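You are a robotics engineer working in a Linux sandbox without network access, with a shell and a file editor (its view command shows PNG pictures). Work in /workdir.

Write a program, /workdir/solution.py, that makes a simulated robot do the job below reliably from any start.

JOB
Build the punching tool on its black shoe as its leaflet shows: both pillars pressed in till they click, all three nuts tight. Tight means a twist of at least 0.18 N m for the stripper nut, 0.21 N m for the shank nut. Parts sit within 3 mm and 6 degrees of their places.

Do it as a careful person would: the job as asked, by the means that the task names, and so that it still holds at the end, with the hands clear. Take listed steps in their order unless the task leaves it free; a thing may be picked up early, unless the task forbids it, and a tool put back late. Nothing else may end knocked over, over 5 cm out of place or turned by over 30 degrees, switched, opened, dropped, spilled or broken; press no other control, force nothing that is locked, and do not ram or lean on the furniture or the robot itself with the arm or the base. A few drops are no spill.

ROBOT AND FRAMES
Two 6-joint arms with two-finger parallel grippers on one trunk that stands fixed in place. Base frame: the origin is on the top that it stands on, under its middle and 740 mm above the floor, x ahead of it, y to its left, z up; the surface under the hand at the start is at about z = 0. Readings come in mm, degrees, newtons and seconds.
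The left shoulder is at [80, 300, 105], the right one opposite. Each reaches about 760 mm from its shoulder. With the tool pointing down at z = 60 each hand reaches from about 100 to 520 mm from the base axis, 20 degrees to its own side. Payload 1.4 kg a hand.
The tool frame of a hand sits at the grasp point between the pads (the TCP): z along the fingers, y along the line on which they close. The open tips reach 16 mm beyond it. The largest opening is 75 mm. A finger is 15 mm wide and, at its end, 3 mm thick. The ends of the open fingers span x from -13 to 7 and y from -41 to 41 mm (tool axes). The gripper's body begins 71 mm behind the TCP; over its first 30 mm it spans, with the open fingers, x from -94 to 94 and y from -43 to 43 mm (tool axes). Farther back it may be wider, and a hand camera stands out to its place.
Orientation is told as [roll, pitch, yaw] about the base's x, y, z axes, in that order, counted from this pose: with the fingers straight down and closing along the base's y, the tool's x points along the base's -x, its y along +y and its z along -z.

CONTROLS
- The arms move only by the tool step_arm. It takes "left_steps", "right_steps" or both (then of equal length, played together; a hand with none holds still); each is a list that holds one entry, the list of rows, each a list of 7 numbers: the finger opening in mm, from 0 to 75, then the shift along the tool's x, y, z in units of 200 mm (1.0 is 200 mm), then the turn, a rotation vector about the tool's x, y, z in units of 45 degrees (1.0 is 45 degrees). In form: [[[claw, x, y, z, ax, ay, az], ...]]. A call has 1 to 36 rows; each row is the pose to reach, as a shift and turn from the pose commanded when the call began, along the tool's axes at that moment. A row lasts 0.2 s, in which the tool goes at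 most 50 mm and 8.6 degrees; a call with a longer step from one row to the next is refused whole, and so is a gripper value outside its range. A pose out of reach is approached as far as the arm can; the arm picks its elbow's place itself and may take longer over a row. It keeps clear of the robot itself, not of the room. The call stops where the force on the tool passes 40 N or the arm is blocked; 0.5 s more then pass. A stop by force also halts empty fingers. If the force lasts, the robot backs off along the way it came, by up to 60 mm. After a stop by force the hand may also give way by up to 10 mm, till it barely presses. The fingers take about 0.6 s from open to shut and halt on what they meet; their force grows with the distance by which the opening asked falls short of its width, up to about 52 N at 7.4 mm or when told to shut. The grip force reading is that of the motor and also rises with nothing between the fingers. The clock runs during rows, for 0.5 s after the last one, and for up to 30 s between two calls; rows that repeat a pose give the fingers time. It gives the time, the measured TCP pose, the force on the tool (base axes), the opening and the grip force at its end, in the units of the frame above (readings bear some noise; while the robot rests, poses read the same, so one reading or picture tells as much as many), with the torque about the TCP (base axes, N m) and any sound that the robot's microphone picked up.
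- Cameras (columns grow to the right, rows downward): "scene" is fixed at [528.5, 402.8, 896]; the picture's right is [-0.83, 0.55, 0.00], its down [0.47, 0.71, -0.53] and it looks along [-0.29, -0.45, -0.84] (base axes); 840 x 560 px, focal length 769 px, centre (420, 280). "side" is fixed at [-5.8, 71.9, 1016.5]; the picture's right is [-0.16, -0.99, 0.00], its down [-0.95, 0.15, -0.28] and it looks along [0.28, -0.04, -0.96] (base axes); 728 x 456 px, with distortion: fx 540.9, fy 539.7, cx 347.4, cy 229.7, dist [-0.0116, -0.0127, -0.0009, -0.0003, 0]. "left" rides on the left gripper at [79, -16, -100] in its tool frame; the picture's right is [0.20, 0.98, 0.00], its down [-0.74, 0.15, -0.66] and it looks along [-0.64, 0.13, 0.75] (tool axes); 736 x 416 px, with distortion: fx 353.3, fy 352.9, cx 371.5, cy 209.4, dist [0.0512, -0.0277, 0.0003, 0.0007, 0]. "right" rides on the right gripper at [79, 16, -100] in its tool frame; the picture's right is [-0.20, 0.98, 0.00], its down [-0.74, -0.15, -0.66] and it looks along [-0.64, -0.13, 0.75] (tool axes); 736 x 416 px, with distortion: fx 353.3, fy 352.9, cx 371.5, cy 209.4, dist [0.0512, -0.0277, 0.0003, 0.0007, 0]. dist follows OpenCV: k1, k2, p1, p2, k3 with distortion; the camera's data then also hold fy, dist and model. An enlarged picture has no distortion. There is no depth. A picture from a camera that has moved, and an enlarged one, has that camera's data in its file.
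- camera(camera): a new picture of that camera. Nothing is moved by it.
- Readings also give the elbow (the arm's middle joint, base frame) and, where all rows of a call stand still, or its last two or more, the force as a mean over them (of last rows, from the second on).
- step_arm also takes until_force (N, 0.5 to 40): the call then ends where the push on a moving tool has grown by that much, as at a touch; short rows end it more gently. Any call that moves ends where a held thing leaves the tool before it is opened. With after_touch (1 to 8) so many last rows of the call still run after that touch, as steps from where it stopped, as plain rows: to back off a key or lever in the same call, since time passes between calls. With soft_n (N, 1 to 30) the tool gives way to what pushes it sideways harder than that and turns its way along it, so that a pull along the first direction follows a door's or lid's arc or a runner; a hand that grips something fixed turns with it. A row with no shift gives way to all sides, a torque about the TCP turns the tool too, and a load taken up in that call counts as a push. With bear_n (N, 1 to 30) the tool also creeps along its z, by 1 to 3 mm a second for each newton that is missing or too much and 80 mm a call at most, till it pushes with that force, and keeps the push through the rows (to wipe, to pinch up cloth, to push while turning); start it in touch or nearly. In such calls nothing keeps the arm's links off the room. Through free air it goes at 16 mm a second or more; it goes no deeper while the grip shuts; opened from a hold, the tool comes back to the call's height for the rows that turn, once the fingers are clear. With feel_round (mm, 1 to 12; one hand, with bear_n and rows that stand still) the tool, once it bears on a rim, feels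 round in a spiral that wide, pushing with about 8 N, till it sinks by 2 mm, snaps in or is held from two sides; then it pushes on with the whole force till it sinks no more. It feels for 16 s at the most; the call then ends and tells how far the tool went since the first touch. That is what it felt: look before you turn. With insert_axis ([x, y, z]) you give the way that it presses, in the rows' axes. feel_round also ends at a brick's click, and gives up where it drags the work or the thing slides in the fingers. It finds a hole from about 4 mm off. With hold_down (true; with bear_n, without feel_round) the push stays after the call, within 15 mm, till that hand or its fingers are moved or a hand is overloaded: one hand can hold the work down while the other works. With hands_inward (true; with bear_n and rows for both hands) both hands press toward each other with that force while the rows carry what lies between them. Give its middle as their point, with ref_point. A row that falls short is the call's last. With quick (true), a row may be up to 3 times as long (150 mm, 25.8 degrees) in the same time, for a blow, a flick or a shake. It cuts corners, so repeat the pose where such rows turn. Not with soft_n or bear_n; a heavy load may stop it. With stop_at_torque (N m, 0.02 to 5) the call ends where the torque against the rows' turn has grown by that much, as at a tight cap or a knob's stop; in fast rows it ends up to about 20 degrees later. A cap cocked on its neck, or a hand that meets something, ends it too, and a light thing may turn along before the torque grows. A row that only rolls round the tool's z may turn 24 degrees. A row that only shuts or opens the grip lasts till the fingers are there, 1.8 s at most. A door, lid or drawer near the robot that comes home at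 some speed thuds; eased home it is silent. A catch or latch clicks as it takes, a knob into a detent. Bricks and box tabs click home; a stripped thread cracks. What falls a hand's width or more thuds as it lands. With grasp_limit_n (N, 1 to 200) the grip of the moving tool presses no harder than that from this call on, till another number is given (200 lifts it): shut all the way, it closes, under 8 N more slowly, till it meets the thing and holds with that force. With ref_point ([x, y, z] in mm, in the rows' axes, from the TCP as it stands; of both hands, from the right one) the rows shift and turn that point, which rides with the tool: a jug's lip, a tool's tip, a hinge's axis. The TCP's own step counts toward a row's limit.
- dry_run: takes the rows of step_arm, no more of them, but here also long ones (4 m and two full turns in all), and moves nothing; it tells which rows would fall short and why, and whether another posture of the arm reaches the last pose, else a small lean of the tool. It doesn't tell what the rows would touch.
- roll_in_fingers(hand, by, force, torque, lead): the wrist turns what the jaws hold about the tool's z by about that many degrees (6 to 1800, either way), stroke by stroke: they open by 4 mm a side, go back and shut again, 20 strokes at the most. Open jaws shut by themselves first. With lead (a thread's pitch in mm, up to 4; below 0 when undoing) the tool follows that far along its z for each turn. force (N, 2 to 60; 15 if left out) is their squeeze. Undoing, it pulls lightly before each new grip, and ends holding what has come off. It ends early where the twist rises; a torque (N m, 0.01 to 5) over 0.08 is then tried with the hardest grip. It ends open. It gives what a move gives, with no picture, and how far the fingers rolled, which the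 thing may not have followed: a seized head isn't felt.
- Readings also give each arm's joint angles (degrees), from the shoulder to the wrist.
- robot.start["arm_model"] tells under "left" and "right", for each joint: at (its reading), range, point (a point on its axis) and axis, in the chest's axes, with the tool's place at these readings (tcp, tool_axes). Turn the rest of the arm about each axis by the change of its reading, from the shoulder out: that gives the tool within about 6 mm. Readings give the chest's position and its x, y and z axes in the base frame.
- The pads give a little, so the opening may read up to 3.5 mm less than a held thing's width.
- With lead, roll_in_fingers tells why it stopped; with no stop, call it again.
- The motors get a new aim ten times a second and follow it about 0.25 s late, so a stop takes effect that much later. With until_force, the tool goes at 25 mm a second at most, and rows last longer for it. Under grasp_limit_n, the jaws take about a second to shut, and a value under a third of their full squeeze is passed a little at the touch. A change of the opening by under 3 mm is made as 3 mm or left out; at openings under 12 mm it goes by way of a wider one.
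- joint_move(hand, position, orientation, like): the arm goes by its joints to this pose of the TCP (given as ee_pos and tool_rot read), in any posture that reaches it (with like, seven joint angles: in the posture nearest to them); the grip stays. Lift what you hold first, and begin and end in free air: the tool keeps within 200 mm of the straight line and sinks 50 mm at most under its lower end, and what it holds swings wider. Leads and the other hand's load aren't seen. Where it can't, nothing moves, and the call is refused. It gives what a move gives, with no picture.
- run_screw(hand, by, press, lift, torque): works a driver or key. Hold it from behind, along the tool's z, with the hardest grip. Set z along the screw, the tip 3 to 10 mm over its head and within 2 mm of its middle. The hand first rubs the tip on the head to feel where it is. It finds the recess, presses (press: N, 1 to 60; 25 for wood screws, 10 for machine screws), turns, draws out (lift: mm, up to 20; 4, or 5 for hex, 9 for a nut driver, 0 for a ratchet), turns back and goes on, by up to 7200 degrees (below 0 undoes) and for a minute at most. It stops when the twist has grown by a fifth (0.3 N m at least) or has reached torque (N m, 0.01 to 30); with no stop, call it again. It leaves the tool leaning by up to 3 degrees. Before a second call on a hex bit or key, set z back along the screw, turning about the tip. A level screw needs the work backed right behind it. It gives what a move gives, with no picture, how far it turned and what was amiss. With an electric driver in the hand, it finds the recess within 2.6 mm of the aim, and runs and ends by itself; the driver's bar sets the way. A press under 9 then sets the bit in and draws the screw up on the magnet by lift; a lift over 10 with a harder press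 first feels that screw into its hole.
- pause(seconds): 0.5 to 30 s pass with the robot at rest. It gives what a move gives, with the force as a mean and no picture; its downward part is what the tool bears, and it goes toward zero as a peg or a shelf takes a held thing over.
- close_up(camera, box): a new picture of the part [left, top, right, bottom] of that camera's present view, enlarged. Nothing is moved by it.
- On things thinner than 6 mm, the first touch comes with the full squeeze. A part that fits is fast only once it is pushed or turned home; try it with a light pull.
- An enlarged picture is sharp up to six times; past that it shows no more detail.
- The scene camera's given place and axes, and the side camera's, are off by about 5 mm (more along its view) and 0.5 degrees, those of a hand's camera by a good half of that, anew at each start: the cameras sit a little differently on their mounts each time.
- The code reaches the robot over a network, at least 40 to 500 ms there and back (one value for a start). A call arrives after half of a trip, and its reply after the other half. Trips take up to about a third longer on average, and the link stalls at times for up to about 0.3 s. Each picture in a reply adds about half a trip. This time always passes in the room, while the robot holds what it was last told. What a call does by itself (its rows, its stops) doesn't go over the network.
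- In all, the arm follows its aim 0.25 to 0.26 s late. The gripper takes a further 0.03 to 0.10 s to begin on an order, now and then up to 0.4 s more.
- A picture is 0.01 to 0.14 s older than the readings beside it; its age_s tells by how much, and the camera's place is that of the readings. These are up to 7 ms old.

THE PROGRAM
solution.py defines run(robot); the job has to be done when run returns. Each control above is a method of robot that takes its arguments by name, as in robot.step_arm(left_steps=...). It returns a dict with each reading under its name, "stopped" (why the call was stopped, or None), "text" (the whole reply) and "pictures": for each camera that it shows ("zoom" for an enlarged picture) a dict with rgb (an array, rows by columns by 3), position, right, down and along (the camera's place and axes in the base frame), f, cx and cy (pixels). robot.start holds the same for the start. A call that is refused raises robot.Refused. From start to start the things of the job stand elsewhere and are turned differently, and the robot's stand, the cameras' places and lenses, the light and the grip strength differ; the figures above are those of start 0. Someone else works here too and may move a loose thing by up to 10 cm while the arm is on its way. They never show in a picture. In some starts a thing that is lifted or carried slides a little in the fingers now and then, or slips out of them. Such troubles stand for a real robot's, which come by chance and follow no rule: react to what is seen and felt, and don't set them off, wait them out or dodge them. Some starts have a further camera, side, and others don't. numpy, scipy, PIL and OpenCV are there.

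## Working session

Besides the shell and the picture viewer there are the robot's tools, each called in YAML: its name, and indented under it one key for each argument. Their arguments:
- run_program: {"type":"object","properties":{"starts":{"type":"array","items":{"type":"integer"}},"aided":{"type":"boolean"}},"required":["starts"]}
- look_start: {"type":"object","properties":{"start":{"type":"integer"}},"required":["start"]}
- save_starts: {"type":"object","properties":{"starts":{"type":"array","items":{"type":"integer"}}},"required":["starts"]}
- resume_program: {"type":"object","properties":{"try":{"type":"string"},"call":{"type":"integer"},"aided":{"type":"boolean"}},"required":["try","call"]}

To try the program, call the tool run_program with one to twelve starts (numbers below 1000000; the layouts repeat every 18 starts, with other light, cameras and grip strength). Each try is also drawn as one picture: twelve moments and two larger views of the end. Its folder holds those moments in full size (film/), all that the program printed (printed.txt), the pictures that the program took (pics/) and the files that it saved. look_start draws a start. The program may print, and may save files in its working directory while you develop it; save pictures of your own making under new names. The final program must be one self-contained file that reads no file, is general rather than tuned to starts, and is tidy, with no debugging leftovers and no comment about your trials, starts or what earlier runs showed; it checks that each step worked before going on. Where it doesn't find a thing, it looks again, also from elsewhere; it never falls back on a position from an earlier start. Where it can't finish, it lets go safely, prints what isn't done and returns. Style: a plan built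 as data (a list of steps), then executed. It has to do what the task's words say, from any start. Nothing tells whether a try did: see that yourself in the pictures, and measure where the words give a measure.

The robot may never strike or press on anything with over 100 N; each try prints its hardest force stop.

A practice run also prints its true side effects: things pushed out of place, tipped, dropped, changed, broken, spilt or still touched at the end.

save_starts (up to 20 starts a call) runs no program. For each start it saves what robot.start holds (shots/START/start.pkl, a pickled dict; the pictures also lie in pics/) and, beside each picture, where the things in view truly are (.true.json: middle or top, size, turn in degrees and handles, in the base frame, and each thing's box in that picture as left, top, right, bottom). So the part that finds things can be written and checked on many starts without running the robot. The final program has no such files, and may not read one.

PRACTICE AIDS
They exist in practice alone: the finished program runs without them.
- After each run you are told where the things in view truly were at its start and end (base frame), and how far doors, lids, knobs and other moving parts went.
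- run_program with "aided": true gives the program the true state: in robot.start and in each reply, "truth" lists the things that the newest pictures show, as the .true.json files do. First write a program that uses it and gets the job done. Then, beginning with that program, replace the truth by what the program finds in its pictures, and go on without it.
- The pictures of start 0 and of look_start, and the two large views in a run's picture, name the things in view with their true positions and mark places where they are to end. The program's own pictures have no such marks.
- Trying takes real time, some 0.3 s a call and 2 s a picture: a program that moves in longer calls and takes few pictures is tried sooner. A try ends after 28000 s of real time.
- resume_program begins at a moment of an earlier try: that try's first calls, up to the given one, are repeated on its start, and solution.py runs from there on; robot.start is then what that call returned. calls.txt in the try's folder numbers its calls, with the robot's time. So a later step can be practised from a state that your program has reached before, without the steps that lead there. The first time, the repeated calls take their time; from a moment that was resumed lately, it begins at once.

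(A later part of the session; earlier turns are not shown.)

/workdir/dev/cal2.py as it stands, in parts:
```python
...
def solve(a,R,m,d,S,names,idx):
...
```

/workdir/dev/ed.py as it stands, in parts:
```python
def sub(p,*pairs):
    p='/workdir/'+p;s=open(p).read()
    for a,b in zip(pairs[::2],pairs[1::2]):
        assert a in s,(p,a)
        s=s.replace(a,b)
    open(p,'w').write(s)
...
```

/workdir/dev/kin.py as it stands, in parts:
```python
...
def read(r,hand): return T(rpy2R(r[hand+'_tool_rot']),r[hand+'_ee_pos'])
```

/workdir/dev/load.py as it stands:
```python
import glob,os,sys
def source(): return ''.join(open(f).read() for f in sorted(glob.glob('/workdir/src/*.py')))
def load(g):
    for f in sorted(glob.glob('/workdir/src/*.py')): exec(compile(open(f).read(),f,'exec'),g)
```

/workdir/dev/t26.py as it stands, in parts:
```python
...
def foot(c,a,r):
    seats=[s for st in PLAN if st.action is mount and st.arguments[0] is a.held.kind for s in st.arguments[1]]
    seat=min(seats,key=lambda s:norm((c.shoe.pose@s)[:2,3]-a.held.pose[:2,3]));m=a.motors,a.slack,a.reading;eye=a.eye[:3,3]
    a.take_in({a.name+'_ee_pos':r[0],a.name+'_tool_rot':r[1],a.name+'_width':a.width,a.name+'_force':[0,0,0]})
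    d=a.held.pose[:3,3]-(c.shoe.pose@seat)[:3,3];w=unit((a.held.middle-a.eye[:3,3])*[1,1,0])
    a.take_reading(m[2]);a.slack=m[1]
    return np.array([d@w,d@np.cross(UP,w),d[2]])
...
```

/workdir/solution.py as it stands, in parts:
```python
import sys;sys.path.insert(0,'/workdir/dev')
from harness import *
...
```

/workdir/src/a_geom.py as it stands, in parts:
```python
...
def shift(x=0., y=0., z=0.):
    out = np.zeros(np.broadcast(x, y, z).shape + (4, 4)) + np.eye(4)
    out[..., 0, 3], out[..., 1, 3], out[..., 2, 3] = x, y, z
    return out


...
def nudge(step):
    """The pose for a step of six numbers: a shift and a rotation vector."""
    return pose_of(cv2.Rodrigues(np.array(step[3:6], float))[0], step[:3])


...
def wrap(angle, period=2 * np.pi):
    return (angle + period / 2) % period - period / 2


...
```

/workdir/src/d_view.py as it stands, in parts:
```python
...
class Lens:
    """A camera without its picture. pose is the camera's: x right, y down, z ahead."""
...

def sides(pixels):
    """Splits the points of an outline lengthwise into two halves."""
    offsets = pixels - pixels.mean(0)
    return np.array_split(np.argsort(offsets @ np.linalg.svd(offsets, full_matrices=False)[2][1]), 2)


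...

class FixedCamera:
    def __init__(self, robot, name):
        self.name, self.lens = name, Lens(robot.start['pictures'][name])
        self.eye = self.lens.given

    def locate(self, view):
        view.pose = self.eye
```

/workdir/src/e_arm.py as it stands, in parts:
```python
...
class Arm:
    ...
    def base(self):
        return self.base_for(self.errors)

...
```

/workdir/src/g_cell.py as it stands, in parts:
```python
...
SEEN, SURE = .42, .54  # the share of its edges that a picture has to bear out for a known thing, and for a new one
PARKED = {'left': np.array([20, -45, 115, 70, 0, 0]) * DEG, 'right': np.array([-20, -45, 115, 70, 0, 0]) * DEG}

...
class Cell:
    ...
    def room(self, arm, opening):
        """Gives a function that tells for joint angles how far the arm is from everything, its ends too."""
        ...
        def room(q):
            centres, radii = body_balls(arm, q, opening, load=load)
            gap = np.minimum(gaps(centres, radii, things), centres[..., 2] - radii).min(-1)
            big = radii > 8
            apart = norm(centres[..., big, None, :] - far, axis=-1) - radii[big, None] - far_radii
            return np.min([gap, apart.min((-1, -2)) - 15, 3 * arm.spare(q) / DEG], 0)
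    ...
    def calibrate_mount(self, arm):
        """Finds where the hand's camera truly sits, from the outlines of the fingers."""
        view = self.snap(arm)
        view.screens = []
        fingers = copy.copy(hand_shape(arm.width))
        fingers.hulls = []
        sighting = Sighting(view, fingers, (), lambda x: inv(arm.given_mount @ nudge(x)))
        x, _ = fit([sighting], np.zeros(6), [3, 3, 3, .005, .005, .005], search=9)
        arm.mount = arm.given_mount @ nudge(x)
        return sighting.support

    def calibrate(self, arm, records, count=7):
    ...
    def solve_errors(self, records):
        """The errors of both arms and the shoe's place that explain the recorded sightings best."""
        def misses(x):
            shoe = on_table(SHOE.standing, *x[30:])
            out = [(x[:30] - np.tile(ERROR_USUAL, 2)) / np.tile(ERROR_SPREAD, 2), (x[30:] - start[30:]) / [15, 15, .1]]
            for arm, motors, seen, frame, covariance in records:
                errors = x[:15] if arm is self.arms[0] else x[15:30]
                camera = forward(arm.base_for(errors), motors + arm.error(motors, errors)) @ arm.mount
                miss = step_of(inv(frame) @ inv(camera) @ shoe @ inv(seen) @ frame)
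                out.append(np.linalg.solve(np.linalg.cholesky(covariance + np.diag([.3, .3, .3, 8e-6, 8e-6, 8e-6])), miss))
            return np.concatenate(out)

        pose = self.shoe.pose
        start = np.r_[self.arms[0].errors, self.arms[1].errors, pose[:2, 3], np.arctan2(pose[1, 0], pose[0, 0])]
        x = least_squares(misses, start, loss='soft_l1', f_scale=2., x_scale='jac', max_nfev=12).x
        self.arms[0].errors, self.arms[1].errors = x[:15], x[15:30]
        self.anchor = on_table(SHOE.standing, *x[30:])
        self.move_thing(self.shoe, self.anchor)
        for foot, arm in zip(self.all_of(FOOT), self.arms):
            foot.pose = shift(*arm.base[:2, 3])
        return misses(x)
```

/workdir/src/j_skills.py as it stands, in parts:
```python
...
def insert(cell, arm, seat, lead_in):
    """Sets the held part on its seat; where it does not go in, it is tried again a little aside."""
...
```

```bash
cd /workdir && cat src/gs_survey.py
```

```text
# ---------------------------------------------------------------- finding the things

ZONE = (-50, 560, -530, 330)  # where parts may lie: from x, to x, from y, to y
STOCK = {PLATE: 1, RACK: 1, PUNCH: 1, BAR: 1, NUT: 2, SPRING: 2, SHANK: 1, PILLAR: 2, DIE: 1}  # plainest first


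def zone_grid(pitch):
    x, y = np.mgrid[ZONE[0]:ZONE[1]:pitch, ZONE[2]:ZONE[3]:pitch].reshape(2, -1)
    return np.c_[x, y, 0 * x]


def plain_view(cell, lens, spots):
    """Which spots a camera sees from near enough, from well above and past the known things."""
    back, sight = inv(lens.pose), lens.pose[:3, 3] - spots
    screens = [(thing.kind.shape, back @ thing.pose, 10. if thing.kind.size[2] > 99 else 4.) for thing in cell.things]
    near = (norm(sight, axis=1) < 500) & (unit(sight)[:, 2] > .6)
    near[near] = lens.shows(carry(back, spots[near]), screens, border=45)
    return near


def hidden_spots(cell, pitch, views=()):
    """Places on the table at which a part could lie without showing plainly in these views."""
    spots = zone_grid(pitch) + 10 * UP
    spots = spots[gaps(spots, 0., cell.things) > 8]
    for view in views:
        spots = spots[~plain_view(cell, view, spots)]
    return spots


def scan(cell, spots):
    """Views from a tour on which the hands' cameras get to see these spots."""
    views = []
    for arm in cell.arms:
        own = spots[(spots[:, 1] > -30) == (arm.name == 'left')]

        def suits(cameras):
            eyes, sights = cameras[:, :3, 3], cameras[:, :3, :3] @ unit(np.array([0, -.25, 1]))
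            aims = eyes - sights * eyes[:, 2:] / sights[:, 2:].clip(None, -.1)
            return (eyes[:, 2] > 220) & (eyes[:, 2] < 420) & (sights[:, 2] < -.75) & (KDTree(own).query(aims)[0] < 60)

        if len(own) > 2:
            cell.park(cell.other(arm))
            stops = cell.lookouts(arm, suits)
            seen = np.array([plain_view(cell, arm.lens_at(q), own) for q in stops]).reshape(len(stops), len(own))
            while seen.sum(1).max(initial=0) > 2:
                best = np.argmax(seen.sum(1) / (3 + abs(stops - arm.joints).max(1)))
                with contextlib.suppress(NoWay):
                    cell.travel(arm, stops[best])
                    views.append(cell.snap(arm))
                    seen &= ~seen[best]
                seen[best] = False
    return views


def guesses(view, kind, stance, known):
    """(score, pose) for places, clear of the known things, at which the view may show a thing of this kind."""
    back, grain = inv(view.pose), max(2., norm(kind.size) / 60)
    places, middle = zone_grid(1.25 * grain), Thing(kind, stance).middle
    ahead = carry(back, places + middle)
    keep = view.shows(ahead, border=0, whole=True) & (ahead[:, 2] < grain * view.f)
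    if not keep.any():
        return []
    zoom = view.f / np.median(ahead[keep, 2])
    scale, coloured = max(1, round(grain * zoom)), view.has_colour(kind.colour, zoom)
    share = cv2.blur(coloured, (1 + int(kind.size.min() * zoom),) * 2)
    keep &= share[cells_of(view.project(ahead), 1, share)] > .25
    if not keep.any():
        return []
    free = open_table(view, known)
    places = places[keep & free[cells_of(view.project(ahead), 5, free)]]
    sweep = (-.3, .3) if kind is LEAFLET else (0, 2 * np.pi if stance is kind.lying else 1e-3 if kind.round else np.pi)
    tiles, found = places // (60 * grain), []
    for tile, yaw in itertools.product(np.unique(tiles, axis=0), np.arange(*sweep, 4 * grain / kind.size.max())):
        group = places[(tiles == tile).all(1)]
        centre = group.mean(0)
        _, points, normals = view.outline(kind.shape, back @ on_table(stance, *centre[:2], yaw), whole=True)
        if len(points) < 8:
            continue
        thin = 1 + len(points) // 70
        pixels = view.project(points[::thin] + ((group - centre) @ back[:3, :3].T)[:, None])
        shown = free[cells_of(pixels, 5, free)]
        inner = coloured[cells_of(.6 * pixels + .4 * pixels.mean(1, keepdims=True), 1, coloured)]
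        edges, weight = view.edge_score(pixels, normals[::thin], scale) * shown, .25 + .75 * shown
        tint = (inner * shown).sum(1) / weight.sum(1)
        if kind.grips:
            one, other = (edges[:, side].sum(1).clip(0) / weight[:, side].sum(1) for side in sides(pixels[0]))
            score = np.sqrt(one * other * tint)
        else:
            score = tint * edges.sum(1) / weight.sum(1)
        found.append((score.max(), on_table(stance, *group[score.argmax(), :2], yaw)))
    return found


def best_guess(views, kind, stances, known, refused=()):
    """The thing of this kind that the views most likely show, apart from the known and the refused ones."""
    found = [guess for view in views for stance in stances for guess in guesses(view, kind, stance, known)]
    for score, pose in sorted(found, key=lambda guess: -guess[0]):
        thing = Thing(kind, pose)
        if score > (.28 if kind is SHOE else .15) and not thing.overlaps(known) and not any(
                other.kind is kind and norm(other.middle - thing.middle) < 12 for other in refused):
            return thing


def inspect(cell, thing, look=None, tries=2):
    """Takes a close look at a thing, if need be again from another side. Gives the arm that saw it, or None."""
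    for arm in sorted(cell.arms, key=lambda arm: norm(thing.middle - arm.base[:3, 3])):
        cell.park(cell.other(arm))
        stops = cell.viewpoints(arm, thing.middle, 150, 330)
        eyes = (forward(arm.base, stops) @ arm.mount)[:, :3, 3]
        points = carry(thing.pose, (thing.kind.shape.corners + thing.kind.middle) / 2)
        cost = abs(stops - arm.joints).max(1, initial=0) + norm(eyes - thing.middle, axis=1) / 80
        for other in cell.things:
            if other is not thing and norm(other.middle - thing.middle) < 200:
                own = carry(inv(other.pose), points)
                cost += [4 * other.kind.shape.hides(eye, own).mean() for eye in carry(inv(other.pose), eyes)]
        while tries and np.isfinite(cost).any():
            best = np.argmin(cost)
            with contextlib.suppress(NoWay):
                cell.travel(arm, stops[best])
                if look(arm) if look else cell.look_at(arm, thing, 16, SURE):
                    return arm
                tries -= 1
            cost[norm(eyes - eyes[best], axis=1) < 90] = np.inf
        if not tries:
            return None


def missing(cell):
    return [kind for kind, count in STOCK.items() for _ in range(count - len(cell.all_of(kind)))]


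def pick_out(cell, views, upset, refused):
    """Guesses where the missing things are, also upset ones, and keeps those that a close look bears out."""
    for _ in range(4):
        new = []
        for kind in missing(cell):
            if kind is PUNCH and cell.all_of(RACK) and not any(other.kind is PUNCH for other in refused):
                thing = Thing(PUNCH, cell.all_of(RACK)[0].pose @ PUNCH.standing)
            else:
                known = cell.things + [Thing(WALL, cell.fences[WALL])]
                thing = best_guess(views, kind, kind.stances if upset else [kind.usual], known, refused)
            if thing:
                new.append(thing)
                cell.things.append(thing)
        for thing in sorted(new, key=lambda thing: thing.middle[1]):
            if not inspect(cell, thing):
                cell.things.remove(thing)
                refused.append(thing)


def find_parts(cell):
    """Looks for whatever is missing: near where it was last seen, all over the table, and behind other things."""
    first = cell.last_seen is None
    for upset in (not first, True):
        earlier, refused = [], []
        for pitch, reach in [(22, 150)] * (not first) + [(28, None), (14, None)]:
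            if missing(cell):
                cell.fences[UNSEEN] = np.eye(4)
                spots = hidden_spots(cell, pitch, earlier)
                views = scan(cell, spots[norm(spots[:, :2] - cell.last_seen[:2], axis=1) < reach] if reach else spots)
                if first and not earlier:
                    place_fixtures(cell, views)
                pick_out(cell, views, upset, refused)
                earlier += views
    cell.fences.pop(UNSEEN, None)
    if missing(cell):
        raise Trouble(f'the {missing(cell)[0].name} is not found')
    edge = min(thing.middle[1] for thing in cell.things) - 150
    cell.fences[SIDE_FENCE] = shift(y=min(cell.fences[SIDE_FENCE][1, 3], edge))


def check_parts(cell):
    """Makes sure that all loose parts are where they are thought to be."""
    for thing in sorted(cell.loose(), key=lambda thing: thing.middle[1]):
        arm = inspect(cell, thing)
        if arm:
            cell.look_round(arm, thing, thing.corners)
        else:
            cell.lose(thing)
    if cell.last_seen is not None:
        find_parts(cell)


def place_next_leaflet(cell, views):
    """Where the views show the leaflet of the next work place, the gap beside it is opened to the arms."""
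    (x, y), fits = cell.all_of(LEAFLET)[0].pose[:2, 3], []
    for view, along in itertools.product(views, range(470, 780, 30)):
        trial = Thing(LEAFLET, shift(x + 10, y + along))
        pose, covariance, support = cell.match([view], trial, [30, 30, 1, 1e-3, 1e-3, .02], 30)
        if support > SURE and covariance[1, 1] < 4:
            fits.append(((support - .4) * len(view.outline(LEAFLET.shape, inv(view.pose) @ pose)[0]), pose))
    if fits:
        cell.things.append(Thing(LEAFLET, levelled(Thing(LEAFLET, max(fits, key=lambda fit: fit[0])[1]))))
        del cell.fences[BACKDROP]


def place_fixtures(cell, views):
    """Measures the camera pole and the leaflets as the hands see them."""
    for thing in cell.all_of(LEAFLET)[:1] + cell.all_of(POLE):
        thing.pose = cell.match(views, thing, [12, 12, 7, 1e-3, 1e-3, .02], 0)[0]
        thing.pose = levelled(thing)
    arm, (x, y) = cell.arms[0], cell.all_of(LEAFLET)[0].pose[:2, 3]
    cell.fences[WALL] = shift(x + LEAFLET.size[0])
    if BACKDROP in cell.fences:
        place_next_leaflet(cell, views)
    for stop in cell.viewpoints(arm, np.array([x + 30, y + 420, 50]), 280, 440)[:5]:
        if BACKDROP in cell.fences:
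            with contextlib.suppress(NoWay):
                cell.park(cell.other(arm))
                cell.travel(arm, stop)
                place_next_leaflet(cell, [cell.snap(arm)])


def find_landmark(cell, kind, known):
    """Looks for a large thing with the fixed cameras, and else with the hands'."""
    for look in (lambda: [cell.snap(camera) for camera in cell.cameras], lambda: scan(cell, hidden_spots(cell, 28))):
        thing = best_guess(look(), kind, kind.stances, known)
        if thing:
            return thing
    raise Trouble(f'the {kind.name} is not found')


def find_shoe_again(cell):
    """Looks for a shoe that is no longer where it was."""
    shoe = cell.shoe
    look = functools.partial(cell.look_at, thing=shoe, doubt=16, enough=(SEEN + SURE) / 2)
    if not inspect(cell, shoe, look, tries=3):
        found = find_landmark(cell, SHOE, [thing for thing in cell.all_but(shoe) if thing.seat is None
                                           and thing.kind not in cell.fences]).pose
        cell.move_thing(shoe, found if found[:3, 0] @ shoe.pose[:3, 0] > 0 else found @ turn('z', np.pi))
        if not inspect(cell, shoe, look, tries=3):
            raise Trouble('the shoe is not found')
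    cell.anchor, cell.shoe_in_doubt = levelled(shoe), False


def get_bearings(cell):
    """Finds the leaflet and the shoe, and learns on the shoe by how much the arms' readings are off."""
    cell.things = [thing for thing in cell.things if thing.kind in (POLE, FOOT)]
    for arm in cell.arms:
        cell.calibrate_mount(arm)
        cell.park(arm)
    for kind in (LEAFLET, SHOE):
        cell.things.append(find_landmark(cell, kind, cell.things))
    x = cell.all_of(LEAFLET)[0].pose[0, 3] - 15
    cell.fences.update({BACKDROP: shift(x), WALL: shift(x + LEAFLET.size[0])})
    records = []
    for arm in cell.arms:
        cell.calibrate(arm, records)
        cell.park(arm)
```

```bash
cd /workdir && grep -oh "heard: [^|]*" runs/05[34]_start*/log.txt | sed 's/[0-9.]\+ s/N s/g' | sort | uniq -c | sort -rn | head; grep -n "STEP 5" runs/054_start108/log.txt; awk '/STEP 5/,/STEP 6/' runs/054_start108/log.txt | grep step_arm | tail -22 | sed -E 's/\[[-0-9., ]+\] \[([-0-9., ]+)\] F/[\1] F/' | cut -c1-210; grep -h "^G\[" runs/054*/log.txt | cut -c1-260
```

```text
     32 heard: snap
476:STEP 5 tighten the first stripper nut
304 step_arm left t 475.9 rows 1 {'grasp_limit_n': 25} [-0.6, 2.6, 63.3] F [-2.3, 2.2, -0.1] T [0.01, 0.05, -0.04] w 24.4 25.0  
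305 step_arm left t 480.2 rows 16 {'stop_at_torque': 0.15, 'quick': True} [2.9, -1.3, -176.4] F [0.5, -5.1, 3.4] T [0.13, 0.12, 0.09] w 24.4 25.2  
306 step_arm left t 481.3 rows 1  [2.8, -1.1, -176.4] F [0.1, -2.1, -0.5] T [0.0, -0.01, -0.02] w 41.3 0.1  
307 step_arm left t 484.4 rows 12 {'quick': True} [-0.6, 2.8, 63.5] F [3.6, -2.5, 2.1] T [0.04, 0.02, -0.04] w 41.3 0.0  
308 step_arm left t 486.1 rows 1 {'grasp_limit_n': 25} [-0.5, 2.8, 63.5] F [-2.6, 1.9, 0.6] T [0.04, -0.04, -0.03] w 24.4 25.4  
309 step_arm left t 490.7 rows 16 {'stop_at_torque': 0.15, 'quick': True} [2.5, -1.6, -176.1] F [0.2, -5.1, 1.9] T [-0.09, -0.08, 0.09] w 24.4 25.1  
310 step_arm left t 491.8 rows 1  [2.5, -1.5, -176.5] F [0.0, -1.5, 0.4] T [0.04, 0.0, -0.01] w 41.3 0.1  
311 step_arm left t 494.9 rows 12 {'quick': True} [-0.6, 2.8, 63.4] F [4.5, -4.1, 1.2] T [0.03, 0.01, 0.01] w 41.3 0.0  
312 step_arm left t 496.6 rows 1 {'grasp_limit_n': 25} [-0.7, 2.7, 63.6] F [-0.1, 0.8, -0.3] T [-0.04, 0.02, -0.04] w 24.4 25.0  
313 step_arm left t 501.3 rows 16 {'stop_at_torque': 0.15, 'quick': True} [3.0, -1.4, -175.7] F [-1.5, -0.7, 0.3] T [0.15, 0.01, 0.02] w 24.4 25.0 stopped in row 16 (left hand): the torque grew by the amount as
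314 step_arm left t 502.4 rows 1  [2.9, -1.4, -175.7] F [-0.2, -0.8, -0.3] T [-0.03, -0.03, 0.0] w 41.3 0.0  
315 step_arm left t 505.5 rows 12 {'quick': True} [-0.5, 2.8, 63.4] F [3.8, -4.5, -0.1] T [0.05, -0.02, 0.02] w 41.3 0.0  
316 step_arm left t 506.6 rows 1 {'grasp_limit_n': 200} [-0.5, 2.8, 63.2] F [0.5, -1.1, 1.9] T [-0.09, -0.06, 0.02] w 24.2 52.2  
317 step_arm left t 507.7 rows 2  [-0.4, 2.4, 61.3] F [-1.7, 1.2, -0.2] T [-0.2, -0.24, 0.17] w 24.2 52.1  
318 step_arm left t 508.8 rows 2  [-0.6, 2.5, 59.0] F [-0.9, 0.7, -0.4] T [0.01, -0.03, 0.16] w 24.2 51.7  
319 step_arm left t 509.9 rows 2  [-0.7, 2.3, 56.2] F [0.7, 0.7, -0.3] T [-0.09, 0.0, 0.25] w 24.2 51.5  
320 step_arm left t 510.9 rows 2  [-0.7, 2.3, 53.3] F [-2.8, 1.2, 0.2] T [-0.25, -0.12, 0.32] w 24.2 51.8  
321 step_arm left t 512.0 rows 2  [-0.7, 2.3, 50.6] F [-1.2, 2.4, 0.4] T [-0.19, -0.08, 0.33] w 24.3 52.0  
322 step_arm left t 513.1 rows 2  [-0.8, 2.2, 48.0] F [-1.3, -1.4, 0.1] T [0.05, 0.02, 0.47] w 24.3 52.4  
323 step_arm left t 514.2 rows 1  [-0.9, 2.6, 46.0] F [-1.6, 1.5, -1.0] T [0.06, 0.01, 0.03] w 41.3 0.0  
324 step_arm left t 515.3 rows 2 {'quick': True} [-0.4, 2.8, 63.3] F [0.0, 1.5, -0.1] T [-0.01, -0.05, -0.05] w 41.3 0.1  
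326 step_arm left t 516.8 rows 3  [-0.3, 2.6, 63.4] F [0.2, 0.2, -0.7] T [-0.03, 0.0, 0.05] w 41.3 0.1  
G[9 1 3] leafl[-7 74  0] leafl[11 -2  0] plate[ 3 -3  0] rack[ 0 -2  1] punch[ 2 -2  0] bar[1 2 0] nut[0 3 0] nut[ 1 -1  0] sprin[-1  2  0] sprin[0 3 0] shank[ 5 -5  0]a0 pilla[3 0 0]a0 pilla[3 1 0]a0 die[0 1 0]
G[-7  1  5] leafl[-24 -95   0] leafl[8 5 0] plate[-1  2  0] rack[-4  1  0] punch[-2  1  0] bar[-3 -4  0] nut[-3 -1  0] nut[0 0 0] sprin[2 1 0] sprin[-1 -3  0] shank[ 0 -2  0]a0 pilla[-3 -6 -1]a0 pilla[ 0 -2  0]a0 die[-2 -2  0]
G[ 3  3 -1] leafl[-30 -25   0] leafl[8 8 0] plate[ 2 -1  0] rack[0 1 0] punch[0 1 0] bar[-1  1  0] nut[-1 -1  0] nut[2 0 0] sprin[-1  2  0] sprin[0 3 0] shank[ 3 -2  0]a0 pilla[-1  1  0]a0 pilla[0 2 0]a0 die[0 1 0]
G[-2 -4  0] leafl[-7 -6  0] leafl[17  3  0] plate[-2  2  0] rack[4 2 1] punch[ 4 -1  1] bar[ 0 -4  0] nut[-1 -2  0] sprin[-2  5  0] sprin[1 1 0] shank[0 1 0]a0 pilla[ 1 -5  0]a0 pilla[ 5 -2  1]a0 die[0 2 0] nut[-3 -2  0]
G[-2 -3  4] leafl[-5  7  0] leafl[15  1  0] plate[-1  1  0] rack[4 4 0] punch[ 4 -1  0] bar[ 3 -2  0] nut[ 1  0 -1] nut[ 1 -3  0] sprin[1 1 0] sprin[3 0 0] shank[ 0 -3  0]a0 pilla[0 3 0]a0 pilla[0 1 0]a89 die[2 2 0]
G[ 1 -2  2] leafl[8 5 0] leafl[16  1  0] plate[-2  0  0] rack[2 2 0] punch[3 1 0] bar[-1 -3  0] nut[ 0 -3  0] nut[ 0 -3  0] sprin[0 2 0] sprin[ 3 -1  0] shank[-1  1  0]a0 pilla[-1 -2  0]a0 die[1 0 0] pilla[2 0 0]a0
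G[-4 -4  3] leafl[ 3 30  0] leafl[9 3 0] plate[-2 -5  1] rack[3 4 1] punch[4 1 1] bar[-5  1  0] nut[ 0 -1  0] nut[-1  1  0] sprin[0 0 0] sprin[0 2 0] pilla[-2  2  0]a0 pilla[5 2 0]a88 die[5 1 0] shank[1 1 0]a0
G[ 9 -2  5] leafl[-3 20  0] leafl[14  4  0] plate[-3 -4  0] bar[-1 -1  0] nut[0 1 0] nut[-1  1  0] sprin[2 3 0] sprin[4 0 0] shank[ 0 -1  0]a0 pilla[0 1 0]a0 pilla[3 1 0]a1 die[-2  2  1] rack[ 2 -2  0] punch[3 0 0]
```

```bash
cd /workdir && cat src/*.py | awk 'length>120{print FILENAME": "length": "$0}'; cat dev/ed.py; ls src/; python3 -c "
import glob;print(sorted(glob.glob('/workdir/src/*.py')))"; which pyflakes pycodestyle flake8 pylint ruff
```

```text
-: 122:         """Asks the robot, without moving, whether it would go through these motor angles with the fingers as they are."""
-: 123:                 out.append(np.linalg.solve(np.linalg.cholesky(covariance + np.diag([.3, .3, .3, 8e-6, 8e-6, 8e-6])), miss))
def sub(p,*pairs):
    p='/workdir/'+p;s=open(p).read()
    for a,b in zip(pairs[::2],pairs[1::2]):
        assert a in s,(p,a)
        s=s.replace(a,b)
    open(p,'w').write(s)
def between(p,a,b,new):
    p='/workdir/'+p;s=open(p).read();i=s.index(a);j=s.index(b,i) if b else len(s)
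    open(p,'w').write(s[:i]+new+s[j:])
a_geom.py
b_shape.py
c_parts.py
d_view.py
e_arm.py
f_room.py
g_cell.py
gs_survey.py
h_grasp.py
i_route.py
j_skills.py
k_plan.py
['/workdir/src/a_geom.py', '/workdir/src/b_shape.py', '/workdir/src/c_parts.py', '/workdir/src/d_view.py', '/workdir/src/e_arm.py', '/workdir/src/f_room.py', '/workdir/src/g_cell.py', '/workdir/src/gs_survey.py', '/workdir/src/h_grasp.py', '/workdir/src/i_route.py', '/workdir/src/j_skills.py', '/workdir/src/k_plan.py']which: no pyflakes in (/usr/local/sbin:/usr/local/bin:/usr/sbin:/usr/bin:/sbin:/bin)
which: no pycodestyle in (/usr/local/sbin:/usr/local/bin:/usr/sbin:/usr/bin:/sbin:/bin)
which: no flake8 in (/usr/local/sbin:/usr/local/bin:/usr/sbin:/usr/bin:/sbin:/bin)
which: no pylint in (/usr/local/sbin:/usr/local/bin:/usr/sbin:/usr/bin:/sbin:/bin)
which: no ruff in (/usr/local/sbin:/usr/local/bin:/usr/sbin:/usr/bin:/sbin:/bin)
```

```bash
cd /workdir && cat > /tmp/e.py <<'EOF'
import sys,glob,re;sys.path.insert(0,'/workdir/dev')
from ed import *
sub('src/e_arm.py','"""Asks the robot, without moving, whether it would go through these motor angles with the fingers as they are."""','"""Asks the robot, without moving, whether it would go through these motor angles."""',
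 '''class FixedCamera:
    def __init__(self, robot, name):
        self.name, self.lens = name, Lens(robot.start['pictures'][name])
        self.eye = self.lens.given

    def locate(self, view):
        view.pose = self.eye
''','')
sub('src/d_view.py','''def sides(pixels):''','''class FixedCamera:
    """A camera that stands in the room."""

    def __init__(self, robot, name):
        self.name, self.lens = name, Lens(robot.start['pictures'][name])
        self.eye = self.lens.given

    def locate(self, view):
        view.pose = self.eye


def sides(pixels):''')
sub('src/g_cell.py','''        arm.mount = arm.given_mount @ nudge(x)
        return sighting.support
''','''        arm.mount = arm.given_mount @ nudge(x)
''','''            foot.pose = shift(*arm.base[:2, 3])
        return misses(x)
''','''            foot.pose = shift(*arm.base[:2, 3])
''','''                out.append(np.linalg.solve(np.linalg.cholesky(covariance + np.diag([.3, .3, .3, 8e-6, 8e-6, 8e-6])), miss))
''','''                out.append(np.linalg.solve(np.linalg.cholesky(covariance + POSE_NOISE), miss))
''','''PARKED = {''','''POSE_NOISE = np.diag([.3, .3, .3, 8e-6, 8e-6, 8e-6])  # the covariance of a hand's pose that no calibration explains
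PARKED = {''')
for f in sorted(glob.glob('/workdir/src/*.py')):
    s=open(f).read().strip('\n')
    open(f,'w').write(('' if 'a_geom' in f else '\n\n')+s+'\n')
EOF
dev/py /tmp/e.py
cat > dev/build.py <<'EOF'
import sys,ast,re,builtins;sys.path.insert(0,'/workdir/dev')
from load import source
s=source();open('/workdir/solution.py','w').write(s)
t=ast.parse(s)
names=[n.id for n in ast.walk(t) if isinstance(n,ast.Name) and isinstance(n.ctx,ast.Load)]+[n.attr for n in ast.walk(t) if isinstance(n,ast.Attribute) and isinstance(n.ctx,ast.Load)]
defs=[n.name for n in ast.walk(t) if isinstance(n,(ast.FunctionDef,ast.ClassDef))]+[n.id for n in ast.walk(t) if isinstance(n,ast.Name) and isinstance(n.ctx,ast.Store)]+[n.attr for n in ast.walk(t) if isinstance(n,ast.Attribute) and isinstance(n.ctx,ast.Store)]+[a.arg for a in ast.walk(t) if isinstance(a,ast.arg)]+[(a.asname or a.name) for a in ast.walk(t) if isinstance(a,ast.alias)]
print('unused',sorted(set(defs)-set(names)))
loads={n.id for n in ast.walk(t) if isinstance(n,ast.Name) and isinstance(n.ctx,ast.Load)}
print('undefined',sorted(loads-set(defs)-set(dir(builtins))))
print('long',[i+1 for i,l in enumerate(s.split('\n')) if len(l)>120],'blank3','\n\n\n\n' in s,'lines',s.count('\n'),'bytes',len(s))
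EOF
dev/py /workdir/dev/build.py; ls pics | head -50
```

```text
unused ['_', 'wrap']
undefined ['trouble']
long [779, 1309] blank3 True lines 2200 bytes 108976
leaf.png
m.png
m1.png
scenes0.png
scenes1.png
scenes2.pngTraceback (most recent call last):
  File "/tmp/e.py", line 3, in <module>
    sub('src/e_arm.py','"""Asks the robot, without moving, whether it would go through these motor angles with the fingers as they are."""','"""Asks the robot, without moving, whether it would go through these motor angles."""',
    ~~~^^^^^^^^^^^^^^^^^^^^^^^^^^^^^^^^^^^^^^^^^^^^^^^^^^^^^^^^^^^^^^^^^^^^^^^^^^^^^^^^^^^^^^^^^^^^^^^^^^^^^^^^^^^^^^^^^^^^^^^^^^^^^^^^^^^^^^^^^^^^^^^^^^^^^^^^^^^^^^^^^^^^^^^^^^^^^^^^^^^^^^^^^^^^^^^^^^^^^^^^^^^^^^^^^^^^^^^^^^^^^
     '''class FixedCamera:
     ^^^^^^^^^^^^^^^^^^^^^
    ...<5 lines>...
            view.pose = self.eye
            ^^^^^^^^^^^^^^^^^^^^
    ''','')
    ^^^^^^^
  File "/workdir/dev/ed.py", line 4, in sub
    assert a in s,(p,a)
           ^^^^^^
AssertionError: ('/workdir/src/e_arm.py', "class FixedCamera:\n    def __init__(self, robot, name):\n        self.name, self.lens = name, Lens(robot.start['pictures'][name])\n        self.eye = self.lens.given\n\n    def locate(self, view):\n        view.pose = self.eye\n")
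```

```bash
cd /workdir && python3 - <<'EOF'
s=open('/tmp/e.py').read()
s=s.replace('''these motor angles."""',
 \'\'\'class FixedCamera:''','''these motor angles."""')
sub('src/d_view.py',\'\'\'class FixedCamera:''')
s=s.replace("for f in sorted(glob","sub('src/a_geom.py','''def wrap(angle, period=2 * np.pi):\n    return (angle + period / 2) % period - period / 2\n\n\n''','')\nfor f in sorted(glob")
open('/tmp/e.py','w').write(s)
EOF
dev/py /tmp/e.py; dev/py /workdir/dev/build.py; grep -n "wrap(" dev/harness.py | head -3
```

```text
unused ['_']
undefined ['trouble']
long [] blank3 False lines 2196 bytes 108931
```

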